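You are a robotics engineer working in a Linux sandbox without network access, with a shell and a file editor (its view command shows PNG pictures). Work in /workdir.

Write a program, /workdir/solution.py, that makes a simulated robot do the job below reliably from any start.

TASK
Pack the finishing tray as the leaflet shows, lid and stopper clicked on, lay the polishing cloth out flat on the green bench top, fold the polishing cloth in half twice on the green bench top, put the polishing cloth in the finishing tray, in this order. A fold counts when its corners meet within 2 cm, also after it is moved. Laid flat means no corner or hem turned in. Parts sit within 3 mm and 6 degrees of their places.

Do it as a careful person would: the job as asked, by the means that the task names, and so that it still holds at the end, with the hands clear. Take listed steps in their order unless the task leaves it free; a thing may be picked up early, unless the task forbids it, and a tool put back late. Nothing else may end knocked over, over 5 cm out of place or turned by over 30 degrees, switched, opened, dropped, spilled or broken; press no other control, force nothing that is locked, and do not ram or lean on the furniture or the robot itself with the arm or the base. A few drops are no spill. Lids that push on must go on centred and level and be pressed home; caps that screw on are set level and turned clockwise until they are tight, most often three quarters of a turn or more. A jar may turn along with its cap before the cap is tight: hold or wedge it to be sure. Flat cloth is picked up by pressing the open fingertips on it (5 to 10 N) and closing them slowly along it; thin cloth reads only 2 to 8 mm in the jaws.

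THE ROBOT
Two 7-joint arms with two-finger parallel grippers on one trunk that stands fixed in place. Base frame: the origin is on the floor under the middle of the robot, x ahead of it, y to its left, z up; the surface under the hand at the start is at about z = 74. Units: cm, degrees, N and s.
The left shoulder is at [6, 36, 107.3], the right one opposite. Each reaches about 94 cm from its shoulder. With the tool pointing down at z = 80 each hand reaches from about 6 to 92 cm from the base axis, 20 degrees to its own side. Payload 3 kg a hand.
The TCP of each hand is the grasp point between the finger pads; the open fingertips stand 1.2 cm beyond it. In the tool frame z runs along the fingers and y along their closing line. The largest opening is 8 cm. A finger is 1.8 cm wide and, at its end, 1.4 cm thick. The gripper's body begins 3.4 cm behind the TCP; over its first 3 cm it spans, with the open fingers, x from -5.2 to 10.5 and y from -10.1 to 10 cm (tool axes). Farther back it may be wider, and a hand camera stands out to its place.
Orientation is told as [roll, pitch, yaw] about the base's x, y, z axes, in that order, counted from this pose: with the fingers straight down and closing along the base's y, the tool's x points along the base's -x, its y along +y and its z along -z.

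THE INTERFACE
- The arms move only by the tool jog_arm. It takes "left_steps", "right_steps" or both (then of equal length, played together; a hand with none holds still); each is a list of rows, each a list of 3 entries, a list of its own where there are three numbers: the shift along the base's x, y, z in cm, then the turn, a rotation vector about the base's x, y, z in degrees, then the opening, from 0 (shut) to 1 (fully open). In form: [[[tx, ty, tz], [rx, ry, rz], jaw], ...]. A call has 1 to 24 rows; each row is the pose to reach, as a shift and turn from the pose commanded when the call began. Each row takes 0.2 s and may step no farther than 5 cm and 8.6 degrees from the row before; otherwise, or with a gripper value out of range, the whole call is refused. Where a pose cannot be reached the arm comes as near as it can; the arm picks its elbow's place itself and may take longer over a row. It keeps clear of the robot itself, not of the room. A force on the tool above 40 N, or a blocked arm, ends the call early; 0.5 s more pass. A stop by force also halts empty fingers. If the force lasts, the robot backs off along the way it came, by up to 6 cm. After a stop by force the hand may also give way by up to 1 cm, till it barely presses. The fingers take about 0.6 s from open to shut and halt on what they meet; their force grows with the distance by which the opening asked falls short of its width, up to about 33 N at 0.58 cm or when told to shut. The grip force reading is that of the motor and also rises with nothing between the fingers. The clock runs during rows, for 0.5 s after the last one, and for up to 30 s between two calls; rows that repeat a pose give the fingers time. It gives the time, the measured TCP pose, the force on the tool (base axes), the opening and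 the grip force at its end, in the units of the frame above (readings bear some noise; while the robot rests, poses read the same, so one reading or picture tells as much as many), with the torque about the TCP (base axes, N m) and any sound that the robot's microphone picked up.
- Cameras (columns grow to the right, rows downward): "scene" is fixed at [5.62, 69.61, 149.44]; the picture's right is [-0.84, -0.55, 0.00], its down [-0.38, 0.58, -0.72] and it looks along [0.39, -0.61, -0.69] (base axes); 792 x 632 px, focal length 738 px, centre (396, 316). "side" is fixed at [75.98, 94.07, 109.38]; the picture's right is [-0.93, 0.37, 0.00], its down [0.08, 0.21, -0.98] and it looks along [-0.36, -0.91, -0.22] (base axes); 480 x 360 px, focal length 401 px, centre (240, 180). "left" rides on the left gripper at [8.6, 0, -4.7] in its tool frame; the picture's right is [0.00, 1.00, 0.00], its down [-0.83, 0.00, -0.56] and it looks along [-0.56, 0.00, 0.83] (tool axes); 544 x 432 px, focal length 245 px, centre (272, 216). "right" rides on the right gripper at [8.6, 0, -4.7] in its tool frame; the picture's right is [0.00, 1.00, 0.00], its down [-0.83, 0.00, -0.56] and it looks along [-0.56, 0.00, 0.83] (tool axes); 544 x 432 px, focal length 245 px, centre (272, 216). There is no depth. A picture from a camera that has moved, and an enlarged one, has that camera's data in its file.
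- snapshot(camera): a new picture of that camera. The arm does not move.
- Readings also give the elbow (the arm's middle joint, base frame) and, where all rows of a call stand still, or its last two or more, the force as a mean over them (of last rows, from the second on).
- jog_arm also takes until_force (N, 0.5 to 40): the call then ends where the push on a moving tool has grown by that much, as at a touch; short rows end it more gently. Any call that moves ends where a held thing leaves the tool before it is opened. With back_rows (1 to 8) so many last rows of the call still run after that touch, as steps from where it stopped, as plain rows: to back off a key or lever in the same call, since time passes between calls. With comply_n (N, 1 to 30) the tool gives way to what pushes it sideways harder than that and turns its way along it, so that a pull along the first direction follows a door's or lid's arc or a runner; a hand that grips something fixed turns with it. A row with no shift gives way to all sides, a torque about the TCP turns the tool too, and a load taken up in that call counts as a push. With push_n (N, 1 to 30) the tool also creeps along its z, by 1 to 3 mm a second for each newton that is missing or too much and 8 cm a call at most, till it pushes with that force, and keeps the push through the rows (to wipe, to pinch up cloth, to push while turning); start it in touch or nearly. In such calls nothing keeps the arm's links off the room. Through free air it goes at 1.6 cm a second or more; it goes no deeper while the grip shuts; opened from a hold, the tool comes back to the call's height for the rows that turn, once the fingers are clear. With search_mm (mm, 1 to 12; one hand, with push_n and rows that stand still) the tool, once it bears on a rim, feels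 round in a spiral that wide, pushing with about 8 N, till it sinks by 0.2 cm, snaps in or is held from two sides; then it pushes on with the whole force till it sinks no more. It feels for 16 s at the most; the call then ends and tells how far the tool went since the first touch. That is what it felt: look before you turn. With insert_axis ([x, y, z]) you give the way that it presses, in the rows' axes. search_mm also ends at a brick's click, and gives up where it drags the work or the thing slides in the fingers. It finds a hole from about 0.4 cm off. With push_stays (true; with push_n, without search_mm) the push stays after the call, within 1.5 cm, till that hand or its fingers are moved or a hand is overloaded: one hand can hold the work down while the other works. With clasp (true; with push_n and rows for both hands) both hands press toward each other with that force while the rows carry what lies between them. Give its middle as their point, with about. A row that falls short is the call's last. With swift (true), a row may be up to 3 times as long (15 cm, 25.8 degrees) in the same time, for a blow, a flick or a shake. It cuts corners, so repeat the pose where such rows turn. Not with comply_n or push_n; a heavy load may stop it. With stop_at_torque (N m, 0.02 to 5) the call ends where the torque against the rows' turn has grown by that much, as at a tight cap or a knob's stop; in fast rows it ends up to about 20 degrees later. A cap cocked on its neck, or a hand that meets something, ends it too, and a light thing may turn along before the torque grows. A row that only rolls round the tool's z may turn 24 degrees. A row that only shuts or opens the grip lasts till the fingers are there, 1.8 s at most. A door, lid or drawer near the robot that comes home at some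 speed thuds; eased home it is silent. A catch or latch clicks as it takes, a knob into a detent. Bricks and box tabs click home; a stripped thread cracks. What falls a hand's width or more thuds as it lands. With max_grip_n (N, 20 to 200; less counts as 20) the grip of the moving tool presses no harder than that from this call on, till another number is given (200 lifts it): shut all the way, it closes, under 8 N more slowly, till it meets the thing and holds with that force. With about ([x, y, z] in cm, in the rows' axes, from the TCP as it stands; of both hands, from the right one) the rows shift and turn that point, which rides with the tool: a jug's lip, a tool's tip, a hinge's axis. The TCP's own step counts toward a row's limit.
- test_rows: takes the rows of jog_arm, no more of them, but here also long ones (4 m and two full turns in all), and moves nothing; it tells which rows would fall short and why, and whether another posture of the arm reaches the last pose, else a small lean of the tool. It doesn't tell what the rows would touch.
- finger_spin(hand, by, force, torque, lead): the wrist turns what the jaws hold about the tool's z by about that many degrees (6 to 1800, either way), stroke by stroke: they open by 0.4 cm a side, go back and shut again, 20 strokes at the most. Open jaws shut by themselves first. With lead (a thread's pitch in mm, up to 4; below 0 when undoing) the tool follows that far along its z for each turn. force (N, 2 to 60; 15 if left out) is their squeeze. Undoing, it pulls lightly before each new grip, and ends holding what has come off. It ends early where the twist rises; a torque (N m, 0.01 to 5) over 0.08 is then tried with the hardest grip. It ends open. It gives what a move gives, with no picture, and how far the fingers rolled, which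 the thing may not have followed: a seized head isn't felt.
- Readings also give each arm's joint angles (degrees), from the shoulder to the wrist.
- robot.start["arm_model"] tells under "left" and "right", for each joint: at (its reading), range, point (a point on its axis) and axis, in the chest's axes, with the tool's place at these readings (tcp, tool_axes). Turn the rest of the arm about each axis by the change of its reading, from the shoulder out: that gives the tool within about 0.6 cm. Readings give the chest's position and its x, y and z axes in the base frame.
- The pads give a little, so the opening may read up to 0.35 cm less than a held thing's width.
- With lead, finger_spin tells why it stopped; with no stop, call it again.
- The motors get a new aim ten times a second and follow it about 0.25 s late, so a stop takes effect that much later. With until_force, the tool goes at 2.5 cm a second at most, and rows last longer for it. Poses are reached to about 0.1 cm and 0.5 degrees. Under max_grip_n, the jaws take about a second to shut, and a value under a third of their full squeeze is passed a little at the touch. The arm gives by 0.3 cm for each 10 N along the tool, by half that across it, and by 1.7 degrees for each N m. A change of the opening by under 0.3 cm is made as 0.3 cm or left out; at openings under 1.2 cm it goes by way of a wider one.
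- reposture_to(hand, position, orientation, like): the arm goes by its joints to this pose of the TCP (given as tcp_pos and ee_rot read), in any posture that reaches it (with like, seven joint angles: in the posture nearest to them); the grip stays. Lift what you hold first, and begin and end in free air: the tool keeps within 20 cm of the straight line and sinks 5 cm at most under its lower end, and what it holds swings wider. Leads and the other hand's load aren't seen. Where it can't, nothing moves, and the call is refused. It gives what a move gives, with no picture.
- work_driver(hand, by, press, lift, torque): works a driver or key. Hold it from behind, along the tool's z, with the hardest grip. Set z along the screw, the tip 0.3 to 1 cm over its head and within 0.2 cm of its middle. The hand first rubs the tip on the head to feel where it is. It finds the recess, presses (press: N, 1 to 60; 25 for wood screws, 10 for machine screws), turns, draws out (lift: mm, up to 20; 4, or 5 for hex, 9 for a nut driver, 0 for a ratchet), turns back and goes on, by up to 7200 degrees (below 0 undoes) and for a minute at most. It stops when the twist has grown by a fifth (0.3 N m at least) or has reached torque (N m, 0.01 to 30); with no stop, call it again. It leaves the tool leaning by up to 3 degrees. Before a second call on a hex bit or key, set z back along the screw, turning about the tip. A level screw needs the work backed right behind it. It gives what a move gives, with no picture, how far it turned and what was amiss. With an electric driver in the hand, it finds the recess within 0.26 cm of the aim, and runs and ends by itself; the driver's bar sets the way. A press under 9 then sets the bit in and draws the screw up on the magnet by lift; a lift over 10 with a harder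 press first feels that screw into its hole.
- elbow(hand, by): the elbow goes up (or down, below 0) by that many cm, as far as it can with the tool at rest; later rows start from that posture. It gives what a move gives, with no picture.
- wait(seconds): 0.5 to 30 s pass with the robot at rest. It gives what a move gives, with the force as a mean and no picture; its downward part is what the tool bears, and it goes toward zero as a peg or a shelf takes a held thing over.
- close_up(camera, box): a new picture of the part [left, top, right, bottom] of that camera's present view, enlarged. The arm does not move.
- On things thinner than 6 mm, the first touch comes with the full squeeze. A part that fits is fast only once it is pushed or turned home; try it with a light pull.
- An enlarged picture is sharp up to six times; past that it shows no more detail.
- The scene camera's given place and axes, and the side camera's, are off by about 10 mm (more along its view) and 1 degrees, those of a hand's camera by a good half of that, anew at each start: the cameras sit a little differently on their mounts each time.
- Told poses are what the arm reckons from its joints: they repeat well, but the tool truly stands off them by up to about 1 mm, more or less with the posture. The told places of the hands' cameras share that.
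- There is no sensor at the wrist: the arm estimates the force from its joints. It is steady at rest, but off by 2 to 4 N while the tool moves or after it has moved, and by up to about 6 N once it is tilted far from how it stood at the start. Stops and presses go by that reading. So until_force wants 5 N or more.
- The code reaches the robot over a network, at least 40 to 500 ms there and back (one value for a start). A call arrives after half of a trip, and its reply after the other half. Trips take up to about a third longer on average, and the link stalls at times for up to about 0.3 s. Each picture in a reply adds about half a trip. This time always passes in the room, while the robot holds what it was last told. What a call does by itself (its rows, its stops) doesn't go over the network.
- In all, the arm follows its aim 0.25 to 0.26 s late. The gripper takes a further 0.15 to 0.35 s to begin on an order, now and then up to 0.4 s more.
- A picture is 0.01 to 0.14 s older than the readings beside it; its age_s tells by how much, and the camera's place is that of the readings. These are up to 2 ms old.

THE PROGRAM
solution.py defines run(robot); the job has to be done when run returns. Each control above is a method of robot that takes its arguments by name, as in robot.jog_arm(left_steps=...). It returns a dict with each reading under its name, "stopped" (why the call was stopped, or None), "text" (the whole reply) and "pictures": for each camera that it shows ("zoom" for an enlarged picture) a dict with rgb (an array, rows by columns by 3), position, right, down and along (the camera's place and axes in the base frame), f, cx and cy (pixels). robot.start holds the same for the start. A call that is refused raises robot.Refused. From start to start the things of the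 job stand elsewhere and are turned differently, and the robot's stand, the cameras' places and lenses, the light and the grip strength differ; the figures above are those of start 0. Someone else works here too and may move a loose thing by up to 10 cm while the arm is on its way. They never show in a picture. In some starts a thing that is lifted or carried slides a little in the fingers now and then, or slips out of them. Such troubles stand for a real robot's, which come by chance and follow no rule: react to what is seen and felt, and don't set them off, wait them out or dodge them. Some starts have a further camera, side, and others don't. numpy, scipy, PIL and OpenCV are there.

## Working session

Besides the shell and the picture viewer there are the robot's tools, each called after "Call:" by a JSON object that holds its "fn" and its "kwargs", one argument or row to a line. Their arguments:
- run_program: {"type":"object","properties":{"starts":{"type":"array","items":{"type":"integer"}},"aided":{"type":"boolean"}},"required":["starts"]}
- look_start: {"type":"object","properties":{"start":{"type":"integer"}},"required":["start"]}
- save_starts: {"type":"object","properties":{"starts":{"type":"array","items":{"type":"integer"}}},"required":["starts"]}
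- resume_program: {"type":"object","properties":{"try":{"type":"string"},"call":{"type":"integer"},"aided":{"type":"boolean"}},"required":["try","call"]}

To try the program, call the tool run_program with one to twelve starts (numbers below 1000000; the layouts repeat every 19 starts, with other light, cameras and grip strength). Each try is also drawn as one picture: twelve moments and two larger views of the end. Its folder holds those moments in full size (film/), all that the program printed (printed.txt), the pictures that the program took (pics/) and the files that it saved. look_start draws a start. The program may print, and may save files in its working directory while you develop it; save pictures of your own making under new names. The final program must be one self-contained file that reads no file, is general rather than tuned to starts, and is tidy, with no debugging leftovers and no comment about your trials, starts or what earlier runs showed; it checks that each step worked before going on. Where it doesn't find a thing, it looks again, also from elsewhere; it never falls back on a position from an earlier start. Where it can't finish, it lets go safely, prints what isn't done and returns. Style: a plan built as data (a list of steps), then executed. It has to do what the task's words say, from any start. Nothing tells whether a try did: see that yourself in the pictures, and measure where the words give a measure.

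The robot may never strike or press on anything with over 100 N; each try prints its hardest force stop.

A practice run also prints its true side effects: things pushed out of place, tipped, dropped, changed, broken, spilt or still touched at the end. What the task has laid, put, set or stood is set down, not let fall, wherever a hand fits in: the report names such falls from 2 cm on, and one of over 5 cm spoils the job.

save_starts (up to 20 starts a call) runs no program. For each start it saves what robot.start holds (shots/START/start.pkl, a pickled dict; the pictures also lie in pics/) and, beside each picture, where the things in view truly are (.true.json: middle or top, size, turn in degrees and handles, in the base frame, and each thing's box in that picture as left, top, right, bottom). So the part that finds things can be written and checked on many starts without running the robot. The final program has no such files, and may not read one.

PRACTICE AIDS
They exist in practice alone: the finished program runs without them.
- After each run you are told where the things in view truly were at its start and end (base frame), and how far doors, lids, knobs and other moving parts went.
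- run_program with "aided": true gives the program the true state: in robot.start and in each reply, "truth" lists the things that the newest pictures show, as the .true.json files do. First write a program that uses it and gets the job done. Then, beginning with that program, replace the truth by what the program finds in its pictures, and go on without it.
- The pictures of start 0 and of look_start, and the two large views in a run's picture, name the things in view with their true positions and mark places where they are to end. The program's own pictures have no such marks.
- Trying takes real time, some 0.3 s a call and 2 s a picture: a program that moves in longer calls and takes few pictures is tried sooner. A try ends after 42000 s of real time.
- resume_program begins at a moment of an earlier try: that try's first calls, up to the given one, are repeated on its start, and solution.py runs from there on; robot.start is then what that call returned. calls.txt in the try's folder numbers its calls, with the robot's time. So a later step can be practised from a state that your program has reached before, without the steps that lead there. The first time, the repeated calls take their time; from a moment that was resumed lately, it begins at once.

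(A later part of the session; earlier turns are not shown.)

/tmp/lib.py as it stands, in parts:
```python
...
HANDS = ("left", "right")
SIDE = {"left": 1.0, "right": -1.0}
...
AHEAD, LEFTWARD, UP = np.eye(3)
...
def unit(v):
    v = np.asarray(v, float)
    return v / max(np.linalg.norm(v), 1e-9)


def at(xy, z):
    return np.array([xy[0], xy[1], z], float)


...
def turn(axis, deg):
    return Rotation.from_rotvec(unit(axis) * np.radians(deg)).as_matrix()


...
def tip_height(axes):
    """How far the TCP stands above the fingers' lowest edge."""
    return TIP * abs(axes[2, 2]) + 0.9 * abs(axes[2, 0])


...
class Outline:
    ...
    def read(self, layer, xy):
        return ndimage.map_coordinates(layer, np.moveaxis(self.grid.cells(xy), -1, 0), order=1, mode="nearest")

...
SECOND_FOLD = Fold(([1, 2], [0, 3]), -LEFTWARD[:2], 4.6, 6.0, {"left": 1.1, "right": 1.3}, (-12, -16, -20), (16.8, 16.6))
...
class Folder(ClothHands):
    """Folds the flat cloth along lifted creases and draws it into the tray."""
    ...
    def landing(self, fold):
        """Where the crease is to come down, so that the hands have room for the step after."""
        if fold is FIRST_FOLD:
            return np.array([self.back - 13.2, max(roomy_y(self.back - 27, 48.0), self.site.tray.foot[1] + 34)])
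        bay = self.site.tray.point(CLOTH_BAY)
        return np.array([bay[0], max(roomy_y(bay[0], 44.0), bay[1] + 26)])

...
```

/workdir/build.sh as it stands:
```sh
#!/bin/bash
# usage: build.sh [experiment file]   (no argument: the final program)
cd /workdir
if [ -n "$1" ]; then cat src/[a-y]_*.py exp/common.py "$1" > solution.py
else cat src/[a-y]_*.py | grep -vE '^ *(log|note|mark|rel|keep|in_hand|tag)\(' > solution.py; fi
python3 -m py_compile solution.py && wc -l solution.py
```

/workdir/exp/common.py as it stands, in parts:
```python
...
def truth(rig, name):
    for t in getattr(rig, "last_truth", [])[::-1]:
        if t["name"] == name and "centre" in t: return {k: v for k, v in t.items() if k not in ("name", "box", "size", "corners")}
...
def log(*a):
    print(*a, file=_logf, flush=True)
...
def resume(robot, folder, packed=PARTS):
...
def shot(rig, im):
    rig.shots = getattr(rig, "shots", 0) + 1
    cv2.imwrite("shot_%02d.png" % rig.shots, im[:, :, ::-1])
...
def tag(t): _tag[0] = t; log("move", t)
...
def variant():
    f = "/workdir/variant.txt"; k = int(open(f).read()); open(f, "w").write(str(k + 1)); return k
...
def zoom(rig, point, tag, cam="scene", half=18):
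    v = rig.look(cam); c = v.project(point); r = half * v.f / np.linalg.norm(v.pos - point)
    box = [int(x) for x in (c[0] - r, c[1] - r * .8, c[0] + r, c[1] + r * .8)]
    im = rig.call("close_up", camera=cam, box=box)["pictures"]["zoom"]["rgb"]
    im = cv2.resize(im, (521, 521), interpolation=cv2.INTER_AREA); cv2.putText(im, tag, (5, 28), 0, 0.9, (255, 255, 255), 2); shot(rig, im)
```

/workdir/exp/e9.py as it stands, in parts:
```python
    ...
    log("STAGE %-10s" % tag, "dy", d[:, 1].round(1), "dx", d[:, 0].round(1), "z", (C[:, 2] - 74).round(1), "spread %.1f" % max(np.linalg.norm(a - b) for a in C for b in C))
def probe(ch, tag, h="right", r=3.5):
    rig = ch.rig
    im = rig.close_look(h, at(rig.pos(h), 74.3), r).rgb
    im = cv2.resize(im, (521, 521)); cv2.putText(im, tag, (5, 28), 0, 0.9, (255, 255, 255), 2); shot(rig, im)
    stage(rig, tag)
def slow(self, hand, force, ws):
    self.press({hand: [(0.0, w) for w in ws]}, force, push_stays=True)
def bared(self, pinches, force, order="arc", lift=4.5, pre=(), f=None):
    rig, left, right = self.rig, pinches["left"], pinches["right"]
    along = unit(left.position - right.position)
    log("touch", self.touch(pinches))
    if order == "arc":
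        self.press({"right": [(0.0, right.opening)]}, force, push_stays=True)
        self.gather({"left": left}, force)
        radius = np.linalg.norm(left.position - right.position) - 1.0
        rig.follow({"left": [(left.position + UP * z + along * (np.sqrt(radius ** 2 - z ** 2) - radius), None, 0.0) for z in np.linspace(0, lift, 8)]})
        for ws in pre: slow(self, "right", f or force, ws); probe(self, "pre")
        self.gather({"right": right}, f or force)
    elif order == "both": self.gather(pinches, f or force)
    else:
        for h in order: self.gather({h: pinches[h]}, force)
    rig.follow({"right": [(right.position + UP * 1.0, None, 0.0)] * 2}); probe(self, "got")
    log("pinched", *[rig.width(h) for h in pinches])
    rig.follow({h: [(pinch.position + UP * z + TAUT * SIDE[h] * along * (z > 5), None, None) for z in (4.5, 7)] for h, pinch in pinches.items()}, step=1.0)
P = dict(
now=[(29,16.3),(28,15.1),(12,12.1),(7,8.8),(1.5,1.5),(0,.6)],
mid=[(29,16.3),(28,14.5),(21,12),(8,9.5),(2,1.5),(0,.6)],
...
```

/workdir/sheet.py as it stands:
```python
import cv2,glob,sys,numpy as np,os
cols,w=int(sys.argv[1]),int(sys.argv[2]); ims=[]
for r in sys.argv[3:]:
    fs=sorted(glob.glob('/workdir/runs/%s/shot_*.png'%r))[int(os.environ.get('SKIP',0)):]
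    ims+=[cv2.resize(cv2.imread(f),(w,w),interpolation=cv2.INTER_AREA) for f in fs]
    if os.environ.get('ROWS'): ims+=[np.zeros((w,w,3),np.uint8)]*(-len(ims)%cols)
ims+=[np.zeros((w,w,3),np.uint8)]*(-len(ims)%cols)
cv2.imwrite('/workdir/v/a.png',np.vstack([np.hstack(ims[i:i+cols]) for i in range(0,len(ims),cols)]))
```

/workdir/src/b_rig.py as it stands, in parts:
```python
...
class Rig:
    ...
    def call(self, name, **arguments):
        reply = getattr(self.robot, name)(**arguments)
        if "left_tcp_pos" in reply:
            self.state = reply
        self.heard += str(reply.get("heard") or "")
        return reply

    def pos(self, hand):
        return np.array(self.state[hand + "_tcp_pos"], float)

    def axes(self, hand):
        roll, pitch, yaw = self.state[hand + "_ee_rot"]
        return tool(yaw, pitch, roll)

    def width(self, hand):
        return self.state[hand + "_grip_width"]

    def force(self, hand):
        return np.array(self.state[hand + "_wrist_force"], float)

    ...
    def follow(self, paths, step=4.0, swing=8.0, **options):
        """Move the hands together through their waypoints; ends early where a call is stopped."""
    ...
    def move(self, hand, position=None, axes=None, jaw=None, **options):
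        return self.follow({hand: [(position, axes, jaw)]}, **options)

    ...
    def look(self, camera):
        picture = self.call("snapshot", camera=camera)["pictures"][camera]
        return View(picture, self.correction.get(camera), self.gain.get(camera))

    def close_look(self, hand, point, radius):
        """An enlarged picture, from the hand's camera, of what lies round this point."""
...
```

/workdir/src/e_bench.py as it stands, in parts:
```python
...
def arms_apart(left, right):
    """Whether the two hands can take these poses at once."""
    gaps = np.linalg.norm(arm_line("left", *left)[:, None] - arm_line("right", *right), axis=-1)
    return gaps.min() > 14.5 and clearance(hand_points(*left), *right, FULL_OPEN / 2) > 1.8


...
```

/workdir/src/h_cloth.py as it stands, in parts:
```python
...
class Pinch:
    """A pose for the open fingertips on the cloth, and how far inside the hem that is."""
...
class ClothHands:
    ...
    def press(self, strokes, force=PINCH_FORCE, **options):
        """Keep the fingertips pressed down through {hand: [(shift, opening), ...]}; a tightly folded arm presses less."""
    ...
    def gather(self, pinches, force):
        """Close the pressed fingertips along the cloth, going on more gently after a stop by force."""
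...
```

```bash
cd /workdir && sed -n '446,480p' runs/165_start3/calls.txt | tr '\n' ';'; grep -E "^#|STAGE" runs/165_start3/log.txt | sed -n 1,32p | cut -c1-200; head -30 exp/e8.py
```

```text
446 1056.4 s snapshot;447 1057.9 s wait;448 1060.7 s jog_arm;449 1061.1 s snapshot;450 1061.6 s snapshot;451 1064.3 s jog_arm;452 1064.6 s snapshot;453 1065.1 s snapshot;454 1071.7 s jog_arm;455 1076.1 s reposture_to;456 1079.2 s reposture_to;457 1081.1 s jog_arm;458 1083.2 s jog_arm;459 1085.2 s jog_arm;460 1087.3 s jog_arm;461 1088.9 s jog_arm;462 1094.2 s jog_arm;463 1096.6 s jog_arm;464 1101.6 s jog_arm;465 1102.8 s jog_arm;466 1104.1 s jog_arm;467 1108.7 s jog_arm;468 1111.2 s jog_arm;469 1116.4 s jog_arm;470 1117.8 s jog_arm;471 1119.8 s jog_arm;472 1120.1 s snapshot;473 1120.6 s snapshot;474 1122.1 s jog_arm;475 1125.2 s jog_arm;476 1127.0 s wait;477 1127.3 s snapshot;478 1133.2 s jog_arm;479 1133.5 s close_up;480 1134.0 s snapshot;#2  t=1061 (2s) l [57.42, 18.03, 111.53] [0, 21, 0] w7.95 F[-0.3, -1.7, 2.6] e-5 r [57.28, -17.95, 111.58] [0, 21, 0] w8.00 F[-1.9, -1.4, 0.4] e3  
#5  t=1064 (1s) l [41.91, 17.92, 112.63] [0, -2, 0] w7.95 F[-0.8, -1.5, 0.2] e10 r [41.98, -18.01, 112.66] [0, -2, 0] w8.00 F[-1.2, -0.9, 1.1] e-11  
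#8  t=1072 (4s) l [54.41, 1.2, 100.91] [0, -12, 179] w4.55 F[-0.1, -1.5, 0.7] e16 r [39.83, -10.26, 100.91] [0, -16, -1] w4.60 F[-1.6, -1.3, -0.4] e-13  
#9 reposture_to t=1076 (3s) l [54.44, 1.16, 100.88] [0, -12, 179] w4.55 F[-0.4, -1.2, 0.8] e0  
#10 reposture_to t=1079 (2s) r [39.81, -10.23, 100.93] [0, -16, -1] w4.60 F[-0.9, -0.6, -0.2] e5  
#11  t=1081 (1s) l [57.39, -4.8, 84.93] [0, -12, 179] w4.55 F[-0.2, -3.2, -0.1] e0 r [42.87, -4.29, 84.95] [0, -16, -1] w4.60 F[-0.6, -1.2, 0.2] e-1  
#12  t=1083 (1s) l [57.39, -4.73, 77.06] [0, -12, 178] w4.55 F[0.3, -1.1, 0.9] e0 r [42.82, -4.17, 77.12] [0, -16, -1] w4.60 F[-0.9, -1.0, 1.1] e-3  
#13  t=1085 (3s) l [57.44, -4.78, 75.52] [0, -12, 179] w4.55 F[0.1, -1.6, 1.6] e0  
#14  t=1087 (7s) r [42.82, -4.22, 75.62] [0, -16, -1] w4.60 F[-0.7, -1.5, 1.7] e-4  
#15  t=1089 (6s) r [42.85, -4.2, 75.6] [0, -16, -1] w4.60 F[-0.8, -1.4, 6.9] e-4  
#16  t=1094 (21s) l [57.4, -4.81, 75.49] [0, -12, 179] w0.23 F[0.1, -0.9, 6.9] e0  
#17  t=1097 (10s) l [56.54, -4.7, 79.62] [0, -12, 179] w0.23 F[-0.5, -1.5, -0.5] e1  
#18  t=1102 (18s) r [42.89, -4.21, 75.63] [0, -16, -2] w0.23 F[-1.3, -1.6, 7.0] e-4  
#19  t=1103 (3s) r [42.8, -4.31, 76.17] [0, -16, -2] w0.22 F[-0.7, -1.1, -1.0] e-4  
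#20  t=1104 (3s) r [42.89, -4.26, 75.7] [0, -16, -2] w0.22 F[-0.9, -1.3, 3.3] e-4  
#21  t=1109 (14s) r [42.92, -4.09, 75.6] [0, -16, -1] w4.59 F[-0.8, -0.9, 7.2] e-4  
#22  t=1111 (6s) l [55.77, -4.71, 81.92] [0, -12, 179] w0.23 F[-1.1, -1.3, -0.8] e1  
#23  t=1116 (15s) r [42.91, -4.2, 75.62] [0, -16, -1] w0.64 F[-0.1, -2.6, 8.1] e-4  
#24  t=1118 (5s) r [42.79, -4.32, 76.22] [0, -16, -1] w0.34 F[-1.1, -0.9, -0.9] e-4  
#25  t=1120 (9s) l [57.32, -4.78, 81.92] [0, -12, 179] w0.23 F[0.4, -0.7, 0.9] e1 r [42.86, -4.27, 82.02] [0, -16, -1] w0.33 F[-0.8, -0.6, -1.6] e-2  
STAGE tent #25   dy [ 11.8 -11.4 -12.   11.7] dx [ 0.1  0.  -0.7  0.5] z [0.3 1.2 0.1 0.1] spread 23.8
#28  t=1122 (7s) l [57.45, -4.69, 87.46] [0, -12, 179] w0.23 F[-1.3, -1.5, -0.1] e0 r [42.84, -4.21, 87.53] [0, -16, -1] w0.33 F[-0.4, -1.3, -1.7] e-0  
#29  t=1125 (13s) l [56.03, 16.57, 91.79] [0, -12, 180] w0.23 F[-2.8, -1.8, 1.1] e-0 r [40.95, 16.85, 91.8] [0, -16, 0] w0.33 F[3.2, -1.6, -0.9] e-1  
#30 wait t=1127 (7s) l [56.01, 16.7, 91.77] [0, -12, 180] w0.23 F[-2.0, -2.1, 0.9] e-0 r [40.93, 16.93, 91.76] [0, -16, 0] w0.33 F[3.0, -1.2, -1.2] e-1  
STAGE hang       dy [ 2.2 -2.2 -1.7  1.6] dx [-0.6  0.5  0.   0. ] z [2.2 3.2 2.2 1.8] spread 4.6
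#32  t=1133 (28s) l [56.14, -12.36, 76.04] [0, -12, 180] w0.24 F[-5.3, -0.9, 2.9] e1 r [40.93, -11.94, 76.24] [0, -16, 0] w0.33 F[5.9, -0.4, 1.7] e-7  
STAGE  now       dy [ 1.4 -1.4 -0.5  0.5] dx [ 0.4 -0.4 -0.3  0.1] z [0.1 0.1 0.1 0.1] spread 2.9
#35  t=1135 (7s) l [56.19, -12.37, 75.84] [0, -12, 180] w0.24 F[-7.7, -1.3, 2.4] e1 r [40.92, -12.1, 75.91] [0, -16, 0] w0.33 F[7.4, 0.6, 5.2] e-6  
#36  t=1138 (18s) l [56.19, -14.39, 75.53] [0, -12, 180] w0.23 F[-7.0, 0.9, 8.1] e1 r [41.0, -14.01, 75.7] [0, -16, 0] w0.33 F[7.4, 1.8, 6.7] e-8  
STAGE rub        dy [ 1.5 -1.4 -0.6  0.6] dx [ 0.5 -0.4 -0.3  0.2] z [0.1 0.1 0.1 0.1] spread 3.0
#39  t=1141 (8s) l [56.1, -14.31, 75.62] [0, -12, 180] w0.24 F[-7.2, -0.9, 4.0] e1 r [40.89, -14.16, 75.74] [0, -16, 0] w0.33 F[7.7, 0.0, 3.9] e-8  
#40  t=1144 (15s) l [56.08, -16.31, 75.55] [0, -12, -180] w0.23 F[-8.7, -0.4, 8.1] e1 r [40.9, -16.05, 75.64] [0, -16, 0] w0.33 F[8.1, 1.6, 7.9] e-9  
import dataclasses
def stage(rig, tag, pic=True):
    im = cv2.resize(rig.look("right").rgb[:, 112:544], (521, 521)); cv2.putText(im, tag, (5, 28), 0, 0.9, (255, 255, 255), 2)
    if pic: shot(rig, im)
    C = np.array(truth(rig, "polishing cloth")["own_corners"]); d = C - C[0]
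    log("STAGE", tag, "w %.2f %.2f" % (rig.width("left"), rig.width("right")), "dy", d[1:, 1].round(1), "dx", d[1:, 0].round(1), "z", (C[:, 2] - 74).round(1), "spread %.1f" % max(np.linalg.norm(a - b) for a in C for b in C))
def probe(ch, tag, h="right", r=4.5):
    rig = ch.rig
    im = rig.close_look(h, at(rig.pos(h), (rig.pos(h)[2] + 74) / 2), r).rgb
    im = cv2.resize(im, (521, 521)); cv2.putText(im, tag, (5, 28), 0, 0.9, (255, 255, 255), 2); shot(rig, im)
    log("PROBE", tag, "w %.2f %.2f" % (rig.width("left"), rig.width("right")), "FL", rig.force("left"), "FR", rig.force("right"), rig.pos("right"))
def doubled(self, pinches, force, attempts):
    rig, left, right = self.rig, pinches["left"], pinches["right"]
    self.touch(pinches)
    self.press({"right": [(0.0, right.opening)]}, attempts[0][3], push_stays=True)
    self.gather({"left": left}, force)
    span = left.position - right.position
    radius = np.linalg.norm(span) - 1.0; low = 0
    for high, extra, dx, hold, f, opening in attempts:
        if low:
            rig.move("right", right.position + UP * 0.1, step=0.3)
            self.press({"right": [(0.0, width) for width in np.linspace(0, right.opening, 14)]}, hold, push_stays=True)
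            if dx or opening != right.opening:
                right.position = right.position + dx * unit(span); right.opening = opening
                rig.follow({"right": [(rig.pos("right") + UP * 0.8, None, None), (right.position + UP * 0.8, None, opening / 8), (None, None, None), (right.position + UP * 0.05, None, None)]}, step=0.4)
                self.press({"right": [(0.0, right.opening)]}, hold, push_stays=True)
        rig.follow({"left": [(left.position + UP * z + unit(span) * (np.sqrt((radius + extra * k / 7) ** 2 - z ** 2) - radius), None, 0.0)
                             for k, z in enumerate(np.linspace(low, high, 8))]})
        probe(self, "taut %s" % high)
        self.gather({"right": right}, f)
```

```bash
cd /workdir && cat > exp/e10.py <<'E'
import dataclasses
def stage(rig, tag, pic=False):
    im = cv2.resize(rig.look("right").rgb[:, 56:488], (521, 521)); cv2.putText(im, tag, (5, 28), 0, 0.9, (255, 255, 255), 2)
    if pic: shot(rig, im)
    C = np.array(truth(rig, "polishing cloth")["own_corners"]); d = C - C.mean(0)
    log("STAGE %-10s" % tag, "dy", d[:, 1].round(1), "dx", d[:, 0].round(1), "z", (C[:, 2] - 74).round(1), "y %.1f" % C[:, 1].mean(), "spread %.1f" % max(np.linalg.norm(a - b) for a in C for b in C), "w %.2f %.2f" % (rig.width("left"), rig.width("right")), "F", rig.force("right"))
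def run(robot):
    rig, site, pk = resume(robot, "134_start3")
    ch = Folder(site)
    stage(rig, "hang", True)
    P = {h: rig.pos(h) for h in HANDS}; A = {h: rig.axes(h) for h in HANDS}
    def lay(dp, ex):
        def pose(h, s, z):
            ax = turn(LEFTWARD, dp) @ A[h] if h == "right" else A[h]
            return (P[h] + [0, s - 29, z - 16.3] + AHEAD * SIDE[h] * ex / 2 + 1.0 * (ax[:, 2] - A[h][:, 2]), ax, 0.0)
        rig.follow({h: [pose(h, 29, 16.3)] for h in HANDS}, step=2.0, swing=4); rig.call("wait", seconds=1.0); stage(rig, "p %d %.1f" % (dp, ex), True)
        return pose
    for dp, ex in ((10, 0), (20, 0), (0, 0), (-10, 0), (-20, 0), (0, -1.0), (0, 0.5)): lay(dp, ex)
    pose = lay(0, 0)
    zoom(rig, P["right"] + [7, 0, -8], "scene", half=14)
E
./build.sh exp/e10.py
```

```text
2408 solution.py
```

Call:
{"fn": "resume_program", "kwargs": {
  "try": "165_start3",
  "call": 476,
  "aided": true
}}

```text
start 3: the program ran to its end; ended at 1162 s after 28 calls; force stops 0; side effects: polishing cloth is still touched; picture: runs/171_start3/film.png
truly, at the start (base frame, cm): wax tin middle [41.2, 6.1, 76.0], turned 160.0 degrees; teak oil bottle middle [45.6, 40.6, 78.1], turned 82.0 degrees; cork rubbing block middle [51.9, 17.8, 75.8], turned -124.0 degrees; wax tin lid middle [42.4, 29.3, 74.6], turned 56.0 degrees; bottle stopper middle [53.4, 28.2, 75.2], turned 14.0 degrees; polishing cloth middle [76.8, 24.9, 76.0], its own corners [[70.1, 29.3, 74.1], [67.7, 19.9, 74.3], [84.4, 24.3, 74.2], [84.1, 32.9, 74.7]], 23% lying open; green bench top top [63.5, -5.0, 74.0], turned -90.0 degrees; finishing tray top [48.5, -38.0, 74.6], turned -90.0 degrees; leaflet middle [79.2, -12.7, 87.3], turned -92.0 degrees; finishing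 tray middle [52.0, -38.0, 75.4], turned -90.0 degrees
truly, at the end (base frame, cm): wax tin middle [63.2, -30.4, 77.2], turned 131.0 degrees; teak oil bottle middle [63.2, -38.4, 79.3], turned 28.0 degrees; cork rubbing block middle [63.2, -45.8, 77.0], turned -90.0 degrees; wax tin lid middle [63.2, -30.4, 79.0], turned -55.0 degrees; bottle stopper middle [63.2, -38.4, 83.4], turned -16.0 degrees; polishing cloth middle [48.1, 16.8, 83.4], its own corners [[40.0, 17.8, 75.6], [40.7, 14.5, 76.7], [41.1, 15.6, 75.7], [40.7, 17.4, 75.3]], 6% lying open; green bench top top [63.5, -5.0, 74.0], turned -90.0 degrees; finishing tray top [48.5, -38.0, 74.6], turned -90.0 degrees; leaflet middle [79.2, -12.7, 87.3], turned -92.0 degrees
```

```bash
cd /workdir; for r in $(ls runs | tail -1); do echo == $r; grep -E "pinched|STAGE|TROUBLE|limit" runs/$r/log.txt | cut -c1-220; done; python3 sheet.py 5 390 $(ls runs | tail -1)
```

```text
== 171_start3
STAGE hang       dy [ 2.2 -2.2 -1.6  1.5] dx [-0.7  0.6  0.1 -0.1] z [2.2 3.2 2.2 1.9] y 16.3 spread 4.7 w 0.23 0.33 F [ 3.  -1.3 -1.2]
STAGE p 10 0.0   dy [ 1.4 -1.9 -0.8  1.2] dx [-0.6 -0.1  0.8  0.1] z [1.6 2.7 1.5 1.2] y 16.3 spread 3.5 w 0.23 0.33 F [ 5.2 -1.9 -0.8]
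STAGE p 20 0.0   dy [ 1.  -1.6 -0.5  1. ] dx [-0.9 -0.2  0.6  0.4] z [1.4 2.4 0.9 0.5] y 16.1 spread 3.3 w 0.23 0.33 F [10.6 -1.  -0.1]
STAGE p 0 0.0    dy [ 1.3 -1.9 -0.8  1.2] dx [-0.7 -0.1  0.8  0.1] z [1.4 2.6 1.5 1.2] y 16.4 spread 3.5 w 0.23 0.33 F [ 8.8 -0.9 -1.6]
STAGE p -10 0.0  dy [ 1.9 -2.3 -1.2  1.7] dx [-0.6  0.2  0.5  0.1] z [2.2 3.3 2.2 1.8] y 16.7 spread 4.4 w 0.23 0.33 F [ 4.  -1.3 -0.8]
STAGE p -20 0.0  dy [ 2.3 -2.7 -1.6  1.8] dx [-0.9  0.4  0.4  0.1] z [3.5 4.2 2.9 2.9] y 17.9 spread 5.2 w 0.23 0.33 F [-0.4 -1.6 -1.1]
STAGE p 0 -1.0   dy [ 1.4 -1.8 -0.8  1.3] dx [-0.8  0.2  0.4  0.1] z [1.9 2.7 1.8 1.4] y 16.6 spread 3.4 w 0.23 0.33 F [-1.5 -1.8 -0.7]
STAGE p 0 0.5    dy [ 1.5 -1.8 -0.7  1.1] dx [-0.6  0.1  0.5  0.1] z [1.6 2.7 1.7 1.3] y 16.2 spread 3.5 w 0.23 0.33 F [ 5.1 -0.4  0. ]
STAGE p 0 0.0    dy [ 1.4 -1.8 -0.8  1. ] dx [-0.6  0.1  0.5  0.1] z [1.6 2.7 1.7 1.3] y 16.4 spread 3.5 w 0.23 0.33 F [ 2.9 -1.2  0.1]
```

View /workdir/v/a.png

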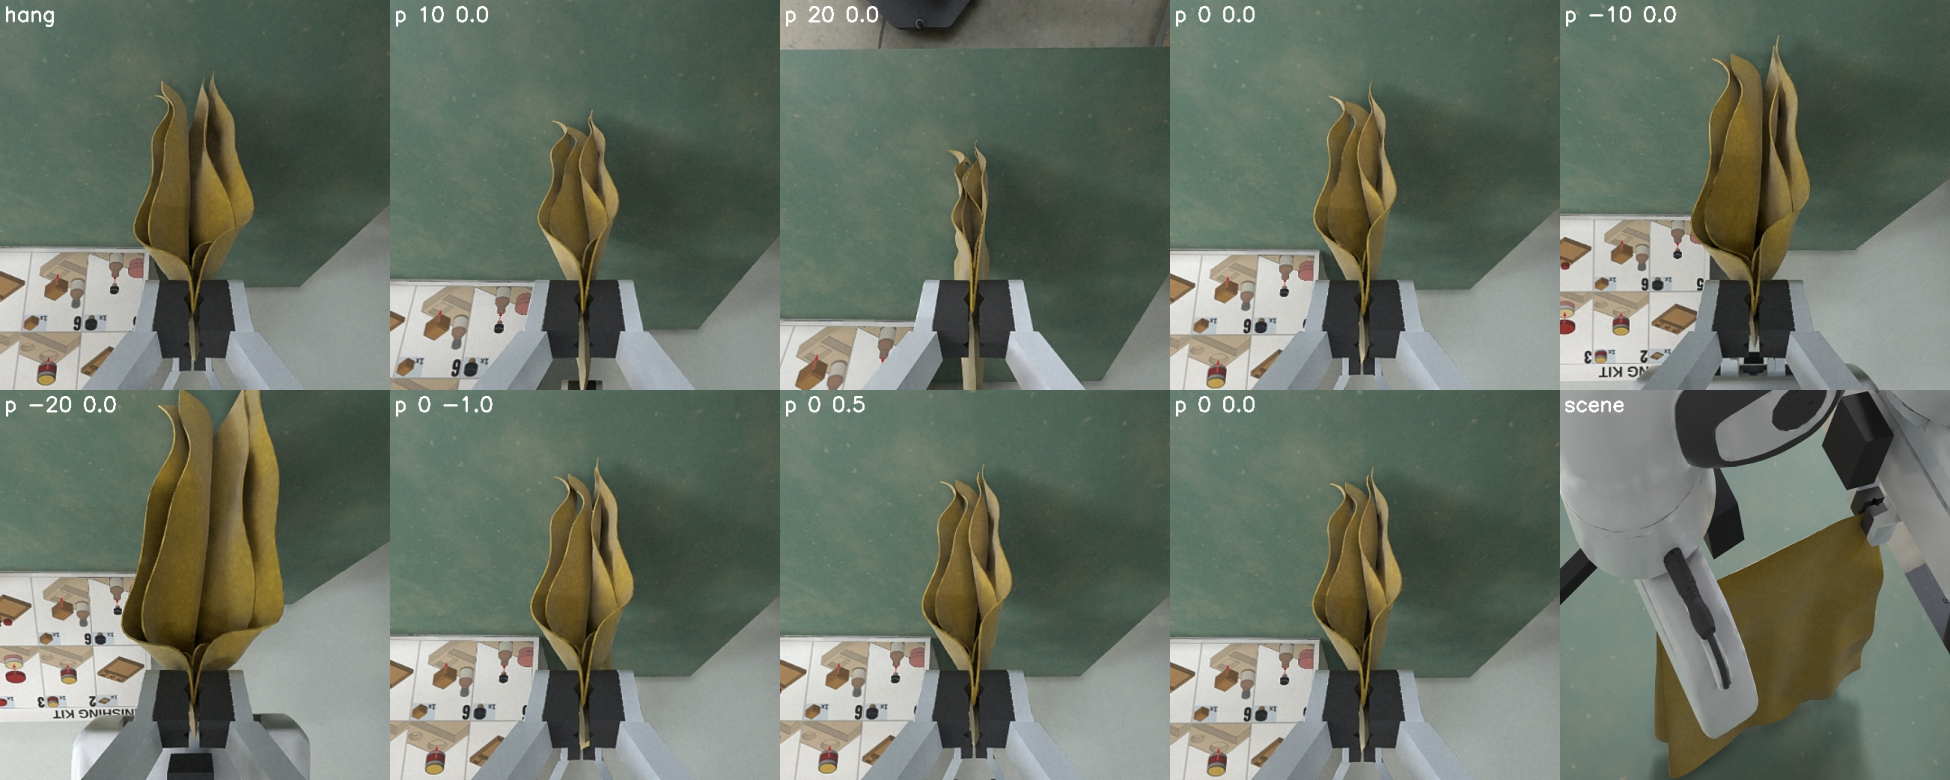

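```bash
cd /workdir && python3 - <<'E'
s=open('exp/e10.py').read()
s=s[:s.index('def run(')]+'''
def probe(ch, tag, h="right", r=3.5):
    rig = ch.rig
    im = rig.close_look(h, at(rig.pos(h), 74.3), r).rgb
    im = cv2.resize(im, (521, 521)); cv2.putText(im, tag, (5, 28), 0, 0.9, (255, 255, 255), 2); shot(rig, im)
    stage(rig, tag)
NOW = [(28,15.1),(12,12.1),(7,8.8),(1.5,1.5),(0,.6)]
def laydown(ch, dr=0, dl=0, ex=0, pivot=0.5, prof=NOW, stow=False):
    rig = ch.rig
    P = {h: rig.pos(h) for h in HANDS}; A = {h: rig.axes(h) for h in HANDS}
    def pose(h, s, z, roll=0, o=0.0):
        ax = turn(AHEAD, roll) @ turn(LEFTWARD, dr if h == "right" else -dl) @ A[h]
        return (P[h] + [0, s - 29, z - 16.3] + AHEAD * SIDE[h] * ex / 2 - pivot * (ax[:, 2] - A[h][:, 2]) * [1, 0, 0] + UP * (tip_height(ax) - tip_height(A[h])), ax, o / 8)
    go = lambda pts, **k: rig.follow({h: [pose(h, *p) for p in pts] for h in HANDS}, **k)
    log("apart", arms_apart(pose("left", 29, 16.3)[:2], pose("right", 29, 16.3)[:2]), arms_apart(pose("left", 0, 1)[:2], pose("right", 0, 1)[:2]))
    go([(29, 16.3)], step=2.0, swing=4); rig.call("wait", seconds=1.0); stage(rig, "p %d %d" % (dr, dl), True)
    go(prof, step=1.6); probe(ch, "down")
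    go([(-o / 2, 0.6, 0, o) for o in np.minimum(np.arange(0.75, 5.8, 0.75), 3.3)]); probe(ch, "open")
    go([(-1.65, 9, 0, 3.3)], step=1.5)
    ch.where = (P["left"] + P["right"])[:2] / 2 - [0, 22]; tag("fold"); ch.look(); stage(rig, "END #%d" % rig.n)
def run(robot):
    V = eval(open("/workdir/variants.txt").read()); folder, v = V[variant() % len(V)]
    rig, site, pk = resume(robot, folder)
    ch = Folder(site); log("VARIANT", v)
    laydown(ch, **v)
'''
open('exp/e10.py','w').write(s)
E
cat > variants.txt <<'E'
[("134_start3",v) for v in (dict(dr=18),dict(dr=28),dict(dr=14,dl=14))]
E
echo 0 > variant.txt; ./build.sh exp/e10.py; cat > res.sh <<'E'
#!/bin/bash
cd /workdir; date; for r in $(ls runs | tail -$1); do echo == $r; grep -E "VARIANT|apart|pinched|STAGE|TROUBLE|limit|look2" runs/$r/log.txt | cut -c1-200; done
E
chmod +x res.sh
```

```text
2419 solution.py
```

Call:
{"fn": "resume_program", "kwargs": {
  "try": "171_start3",
  "call": 476,
  "aided": true
}}

```text
start 3: the program ran to its end; ended at 1169 s after 27 calls; force stops 0; side effects: none; picture: runs/172_start3/film.png
truly, at the start (base frame, cm): wax tin middle [41.2, 6.1, 76.0], turned 160.0 degrees; teak oil bottle middle [45.6, 40.6, 78.1], turned 82.0 degrees; cork rubbing block middle [51.9, 17.8, 75.8], turned -124.0 degrees; wax tin lid middle [42.4, 29.3, 74.6], turned 56.0 degrees; bottle stopper middle [53.4, 28.2, 75.2], turned 14.0 degrees; polishing cloth middle [76.8, 24.9, 76.0], its own corners [[70.1, 29.3, 74.1], [67.7, 19.9, 74.3], [84.4, 24.3, 74.2], [84.1, 32.9, 74.7]], 23% lying open; green bench top top [63.5, -5.0, 74.0], turned -90.0 degrees; finishing tray top [48.5, -38.0, 74.6], turned -90.0 degrees; leaflet middle [79.2, -12.7, 87.3], turned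 -92.0 degrees; finishing tray middle [52.0, -38.0, 75.4], turned -90.0 degrees
truly, at the end (base frame, cm): wax tin middle [63.2, -30.4, 77.2], turned 131.0 degrees; teak oil bottle middle [63.2, -38.4, 79.3], turned 28.0 degrees; cork rubbing block middle [63.2, -45.8, 77.0], turned -90.0 degrees; wax tin lid middle [63.2, -30.4, 79.0], turned -55.0 degrees; bottle stopper middle [63.2, -38.4, 83.4], turned -16.0 degrees; polishing cloth middle [47.4, 0.3, 74.3], its own corners [[40.3, 9.7, 74.3], [39.9, 7.6, 74.1], [40.7, 9.1, 74.1], [40.9, 9.8, 74.1]], 26% lying open; green bench top top [63.5, -5.0, 74.0], turned -90.0 degrees; finishing tray top [48.5, -38.0, 74.6], turned -90.0 degrees; finishing tray middle [52.0, -38.0, 75.4], turned -90.0 degrees
```

Call:
{"fn": "resume_program", "kwargs": {
  "try": "171_start3",
  "call": 476,
  "aided": true
}}

```text
start 3: the program ran to its end; ended at 1165 s after 27 calls; force stops 0; side effects: none; picture: runs/173_start3/film.png
truly, at the start (base frame, cm): wax tin middle [41.2, 6.1, 76.0], turned 160.0 degrees; teak oil bottle middle [45.6, 40.6, 78.1], turned 82.0 degrees; cork rubbing block middle [51.9, 17.8, 75.8], turned -124.0 degrees; wax tin lid middle [42.4, 29.3, 74.6], turned 56.0 degrees; bottle stopper middle [53.4, 28.2, 75.2], turned 14.0 degrees; polishing cloth middle [76.8, 24.9, 76.0], its own corners [[70.1, 29.3, 74.1], [67.7, 19.9, 74.3], [84.4, 24.3, 74.2], [84.1, 32.9, 74.7]], 23% lying open; green bench top top [63.5, -5.0, 74.0], turned -90.0 degrees; finishing tray top [48.5, -38.0, 74.6], turned -90.0 degrees; leaflet middle [79.2, -12.7, 87.3], turned -92.0 degrees; finishing tray middle [52.0, -38.0, 75.4], turned -90.0 degrees
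truly, at the end (base frame, cm): wax tin middle [63.2, -30.4, 77.2], turned 131.0 degrees; teak oil bottle middle [63.2, -38.4, 79.3], turned 28.0 degrees; cork rubbing block middle [63.2, -45.8, 77.0], turned -90.0 degrees; wax tin lid middle [63.2, -30.4, 79.0], turned -55.0 degrees; bottle stopper middle [63.2, -38.4, 83.4], turned -16.0 degrees; polishing cloth middle [48.1, 3.8, 74.3], its own corners [[41.7, 13.6, 74.3], [40.1, 10.5, 74.1], [41.5, 12.1, 74.1], [41.8, 13.6, 74.1]], 27% lying open; green bench top top [63.5, -5.0, 74.0], turned -90.0 degrees; finishing tray top [48.5, -38.0, 74.6], turned -90.0 degrees; finishing tray middle [52.0, -38.0, 75.4], turned -90.0 degrees
```

Call:
{"fn": "resume_program", "kwargs": {
  "try": "171_start3",
  "call": 476,
  "aided": true
}}

```text
start 3: the program ran to its end; ended at 1163 s after 26 calls; force stops 0; side effects: none; picture: runs/174_start3/film.png
truly, at the start (base frame, cm): wax tin middle [41.2, 6.1, 76.0], turned 160.0 degrees; teak oil bottle middle [45.6, 40.6, 78.1], turned 82.0 degrees; cork rubbing block middle [51.9, 17.8, 75.8], turned -124.0 degrees; wax tin lid middle [42.4, 29.3, 74.6], turned 56.0 degrees; bottle stopper middle [53.4, 28.2, 75.2], turned 14.0 degrees; polishing cloth middle [76.8, 24.9, 76.0], its own corners [[70.1, 29.3, 74.1], [67.7, 19.9, 74.3], [84.4, 24.3, 74.2], [84.1, 32.9, 74.7]], 23% lying open; green bench top top [63.5, -5.0, 74.0], turned -90.0 degrees; finishing tray top [48.5, -38.0, 74.6], turned -90.0 degrees; leaflet middle [79.2, -12.7, 87.3], turned -92.0 degrees; finishing tray middle [52.0, -38.0, 75.4], turned -90.0 degrees
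truly, at the end (base frame, cm): wax tin middle [63.2, -30.4, 77.2], turned 131.0 degrees; teak oil bottle middle [63.2, -38.4, 79.3], turned 28.0 degrees; cork rubbing block middle [63.2, -45.8, 77.0], turned -90.0 degrees; wax tin lid middle [63.2, -30.4, 79.0], turned -55.0 degrees; bottle stopper middle [63.2, -38.4, 83.4], turned -16.0 degrees; polishing cloth middle [45.4, 5.2, 74.3], its own corners [[38.6, 14.8, 74.2], [39.7, 10.5, 74.0], [38.4, 13.5, 74.1], [38.7, 14.7, 74.1]], 26% lying open; green bench top top [63.5, -5.0, 74.0], turned -90.0 degrees; finishing tray top [48.5, -38.0, 74.6], turned -90.0 degrees; finishing tray middle [52.0, -38.0, 75.4], turned -90.0 degrees
```

```bash
cd /workdir && ./res.sh 3; ROWS=1 python3 sheet.py 4 400 $(ls runs | tail -3)
```

```text
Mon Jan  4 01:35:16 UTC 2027
== 172_start3
VARIANT {'dr': 18}
apart False False
STAGE p 18 0     dy [ 1.6 -2.  -0.9  1.2] dx [-0.7  0.   0.6  0.1] z [1.7 2.7 1.6 1.2] y 16.3 spread 3.8 w 0.23 0.33 F [ 4.  -0.5 -1.1]
STAGE down       dy [ 0.7 -1.5  0.1  0.8] dx [-0.4 -0.4  0.3  0.4] z [0.4 0.1 0.1 0.1] y 8.5 spread 2.4 w 0.23 0.33 F [ 5.5 -0.9 -0.7]
STAGE open       dy [ 0.7 -1.5  0.   0.7] dx [-0.4 -0.4  0.3  0.4] z [0.3 0.1 0.1 0.1] y 8.5 spread 2.3 w 0.23 0.33 F [ 2.5 -1.3 -0.7]
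STAGE END #26    dy [ 0.6 -1.5  0.   0.8] dx [-0.1 -0.5  0.3  0.5] z [0.3 0.1 0.1 0.1] y 9.1 spread 2.4 w 7.99 7.99 F [-0.5 -1.7  0.3]
== 173_start3
VARIANT {'dr': 28}
apart False False
STAGE p 28 0     dy [ 1.6 -2.  -0.9  1.3] dx [-0.7  0.   0.6  0.1] z [1.7 2.7 1.7 1.3] y 16.3 spread 3.8 w 0.23 0.33 F [ 3.8 -0.6 -1.1]
STAGE down       dy [ 2.7 -2.4 -2.1  1.6] dx [ 0.2 -1.1  0.8  0.1] z [0.1 0.1 0.  0.1] y 13.2 spread 5.3 w 0.23 0.33 F [ 4.3 -0.3  0.2]
STAGE open       dy [ 1.4 -2.1 -0.5  1.2] dx [ 0.3 -1.1  0.3  0.5] z [0.3 0.1 0.1 0.1] y 12.8 spread 3.8 w 0.28 0.33 F [-0.1 -1.  -1. ]
STAGE END #26    dy [ 1.1 -2.  -0.4  1.1] dx [ 0.4 -1.2  0.2  0.5] z [0.3 0.1 0.1 0.1] y 12.5 spread 3.5 w 8.00 7.97 F [-1.1 -0.5 -0.8]
== 174_start3
VARIANT {'dr': 14, 'dl': 14}
apart False False
STAGE p 14 14    dy [ 2.  -2.1 -1.5  1.6] dx [-0.6  0.5  0.   0.1] z [2.2 3.1 2.1 1.7] y 16.3 spread 4.3 w 0.23 0.33 F [ 2.1 -0.4 -1.3]
STAGE down       dy [ 1.9 -2.2 -1.5  1.7] dx [-0.6  0.4  0.1  0. ] z [2.  2.9 1.9 1.6] y 16.4 spread 4.3 w 0.23 0.33 F [ 1.1 -1.4 -0.8]
STAGE open       dy [ 1.5 -2.8  0.1  1.3] dx [-0.3  0.9 -0.5 -0.1] z [0.2 0.  0.1 0.1] y 13.3 spread 4.5 w 0.29 0.41 F [-1.9 -0.6 -0.1]
STAGE END #25    dy [ 1.4 -2.9  0.1  1.3] dx [-0.3  0.8 -0.5 -0.2] z [0.2 0.  0.1 0.1] y 13.4 spread 4.4 w 8.00 7.95 F [-0.2 -1.1 -0.6]
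```

View /workdir/v/a.png

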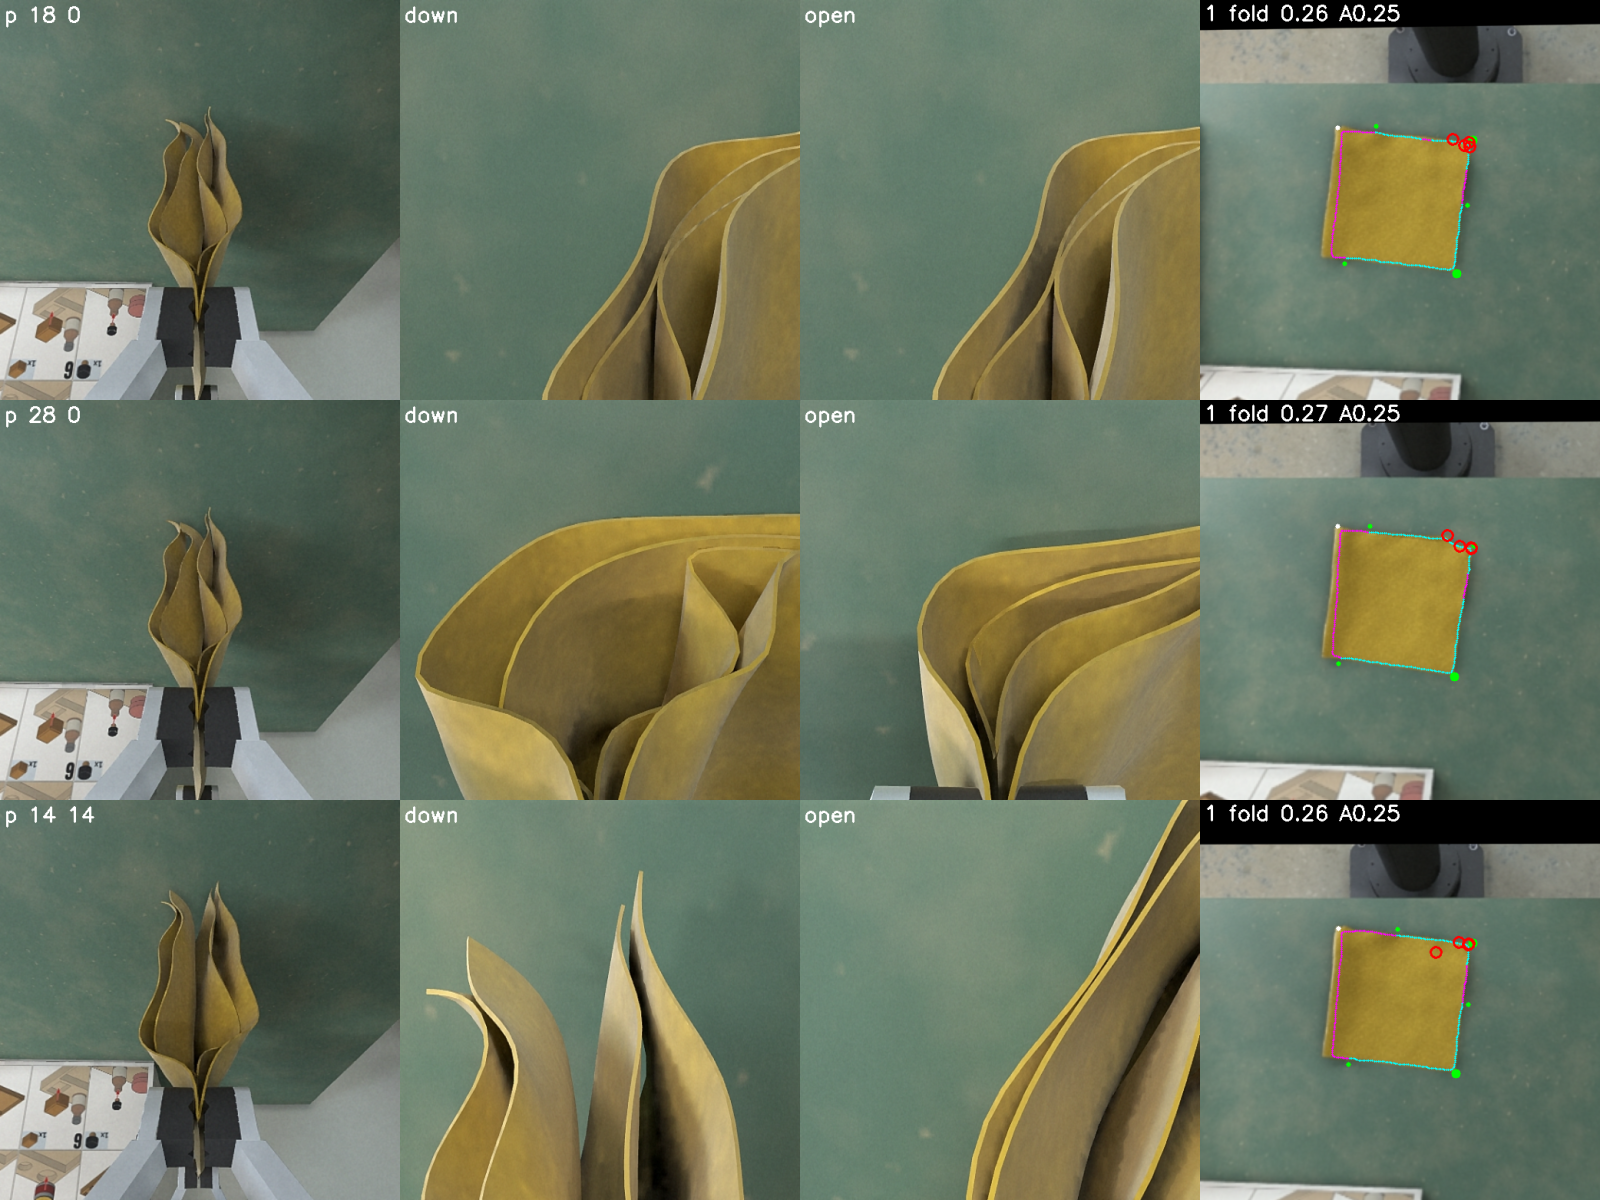

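```bash
cd /workdir && grep -E "^#2[2-5]|poses" runs/170_start7/log.txt | cut -c1-200; python3 - <<'E'
s=open('exp/e10.py').read()
s=s[:s.index('def run(')]+'''
def regrasp(ch, pinches, opening=1.6, low=0.3, pull=0.0, force=5.0, shift=0.0, pressed=True):
    rig, left, right = ch.rig, pinches["left"], pinches["right"]
    probe(ch, "before")
    span = left.position - right.position; radius = np.linalg.norm(span) - 1.0
    rig.move("right", right.position + UP * 0.15, step=0.3)
    if pressed: ch.press({"right": [(0.0, 0.0)]}, force, push_stays=True)
    rig.follow({"left": [(left.position + UP * z + unit(span) * (np.sqrt(radius ** 2 - z ** 2) - radius + pull), None, 0.0) for z in np.linspace(rig.pos("left")[2] - left.position[2], low, 8)]})
    probe(ch, "level")
    if pressed: ch.press({"right": [(0.0, w) for w in np.r_[np.linspace(0, opening, 6), opening, opening]]}, force, push_stays=True)
    else: rig.follow({"right": [(right.position + UP * 0.4, None, w / 8) for w in np.r_[np.linspace(0, opening, 6), opening, opening]] + [(right.position + UP * 0.4 - shift * unit(span), None, None), (right.position + UP * 0.1 - shift * unit(span), None, None)]}, step=0.3)
    probe(ch, "opened")
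    ch.gather({"right": right}, force); probe(ch, "shut")
    right.position = at(rig.pos("right"), right.position[2])
def hang(ch, pinches, taut=0.4):
    rig = ch.rig; centre = np.mean([p.position for p in pinches.values()], 0)
    mid = ch.landing(SECOND_FOLD) + [0, 29]; half = np.linalg.norm((pinches["left"].position - centre)[:2]) + taut
    rig.follow({h: [(p.position + UP * 4, None, 0.0), (p.position + UP * 12, None, 0.0), (at(mid + [SIDE[h] * half, 0], p.position[2] + 16.3), None, 0.0)] for h, p in pinches.items()}, step=1.5)
def run(robot):
    V = eval(open("/workdir/variants.txt").read()); folder, v = V[variant() % len(V)]
    rig, site, pk = resume(robot, folder)
    ch = Folder(site); log("VARIANT", v); ch.tare = dict(left=0.0, right=0.0)
    r, l = rig.pos("right"), rig.pos("left")
    pinches = {"right": Pinch(0, at(r, 75.55), rig.axes("right")), "left": Pinch(0, at(r + 14.5 * unit(at(l - r, 0)), 75.5), rig.axes("left"))}
    regrasp(ch, pinches, **v); hang(ch, pinches)
    laydown(ch)
'''
open('exp/e10.py','w').write(s)
E
cat > variants.txt <<'E'
[(f,v) for v in (dict(),dict(pressed=False,shift=0.5)) for f in ("134_start3","134_start7")]
E
echo 0 > variant.txt; ./build.sh exp/e10.py
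```

```text
poses [('left', array([44.8,  5.6, 75.5]), -180, array([-0.21, -0.  , -0.98])), ('right', array([30.1,  5.5, 75.5]), 0, array([ 0.21,  0.  , -0.98]))]
#22  t=760 (7s) l [43.14, 5.56, 81.94] [0, -12, 180] w0.23 F[-1.3, 0.9, -1.7] e0  
#23  t=770 (30s) r [30.2, 5.6, 75.53] [0, -12, 0] w0.42 F[1.6, -2.2, 5.9] e-1  
#24  t=771 (4s) r [29.93, 5.37, 76.27] [0, -12, 0] w0.34 F[0.0, -1.7, 0.0] e-0  
#25  t=773 (8s) l [44.75, 5.67, 81.97] [0, -12, 180] w0.23 F[-1.5, -0.8, -1.7] e0 r [30.1, 5.54, 81.97] [0, -12, 0] w0.34 F[-1.0, -2.3, -0.9] e0  
2440 solution.py
```

Call:
{"fn": "resume_program", "kwargs": {
  "try": "174_start3",
  "call": 470,
  "aided": true
}}

```text
start 3: the program ran to its end; ended at 1177 s after 34 calls; force stops 0; side effects: none; picture: runs/175_start3/film.png
truly, at the start (base frame, cm): wax tin middle [41.2, 6.1, 76.0], turned 160.0 degrees; teak oil bottle middle [45.6, 40.6, 78.1], turned 82.0 degrees; cork rubbing block middle [51.9, 17.8, 75.8], turned -124.0 degrees; wax tin lid middle [42.4, 29.3, 74.6], turned 56.0 degrees; bottle stopper middle [53.4, 28.2, 75.2], turned 14.0 degrees; polishing cloth middle [76.8, 24.9, 76.0], its own corners [[70.1, 29.3, 74.1], [67.7, 19.9, 74.3], [84.4, 24.3, 74.2], [84.1, 32.9, 74.7]], 23% lying open; green bench top top [63.5, -5.0, 74.0], turned -90.0 degrees; finishing tray top [48.5, -38.0, 74.6], turned -90.0 degrees; leaflet middle [79.2, -12.7, 87.3], turned -92.0 degrees; finishing tray middle [52.0, -38.0, 75.4], turned -90.0 degrees
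truly, at the end (base frame, cm): wax tin middle [63.2, -30.4, 77.2], turned 131.0 degrees; teak oil bottle middle [63.2, -38.4, 79.3], turned 28.0 degrees; cork rubbing block middle [63.2, -45.8, 77.0], turned -90.0 degrees; wax tin lid middle [63.2, -30.4, 79.0], turned -55.0 degrees; bottle stopper middle [63.2, -38.4, 83.4], turned -16.0 degrees; polishing cloth middle [48.9, -5.6, 74.3], its own corners [[41.2, 3.0, 74.5], [40.9, 1.4, 74.1], [41.1, 2.5, 74.1], [41.5, 3.0, 74.3]], 27% lying open; green bench top top [63.5, -5.0, 74.0], turned -90.0 degrees; finishing tray top [48.5, -38.0, 74.6], turned -90.0 degrees; finishing tray middle [52.0, -38.0, 75.4], turned -90.0 degrees
```

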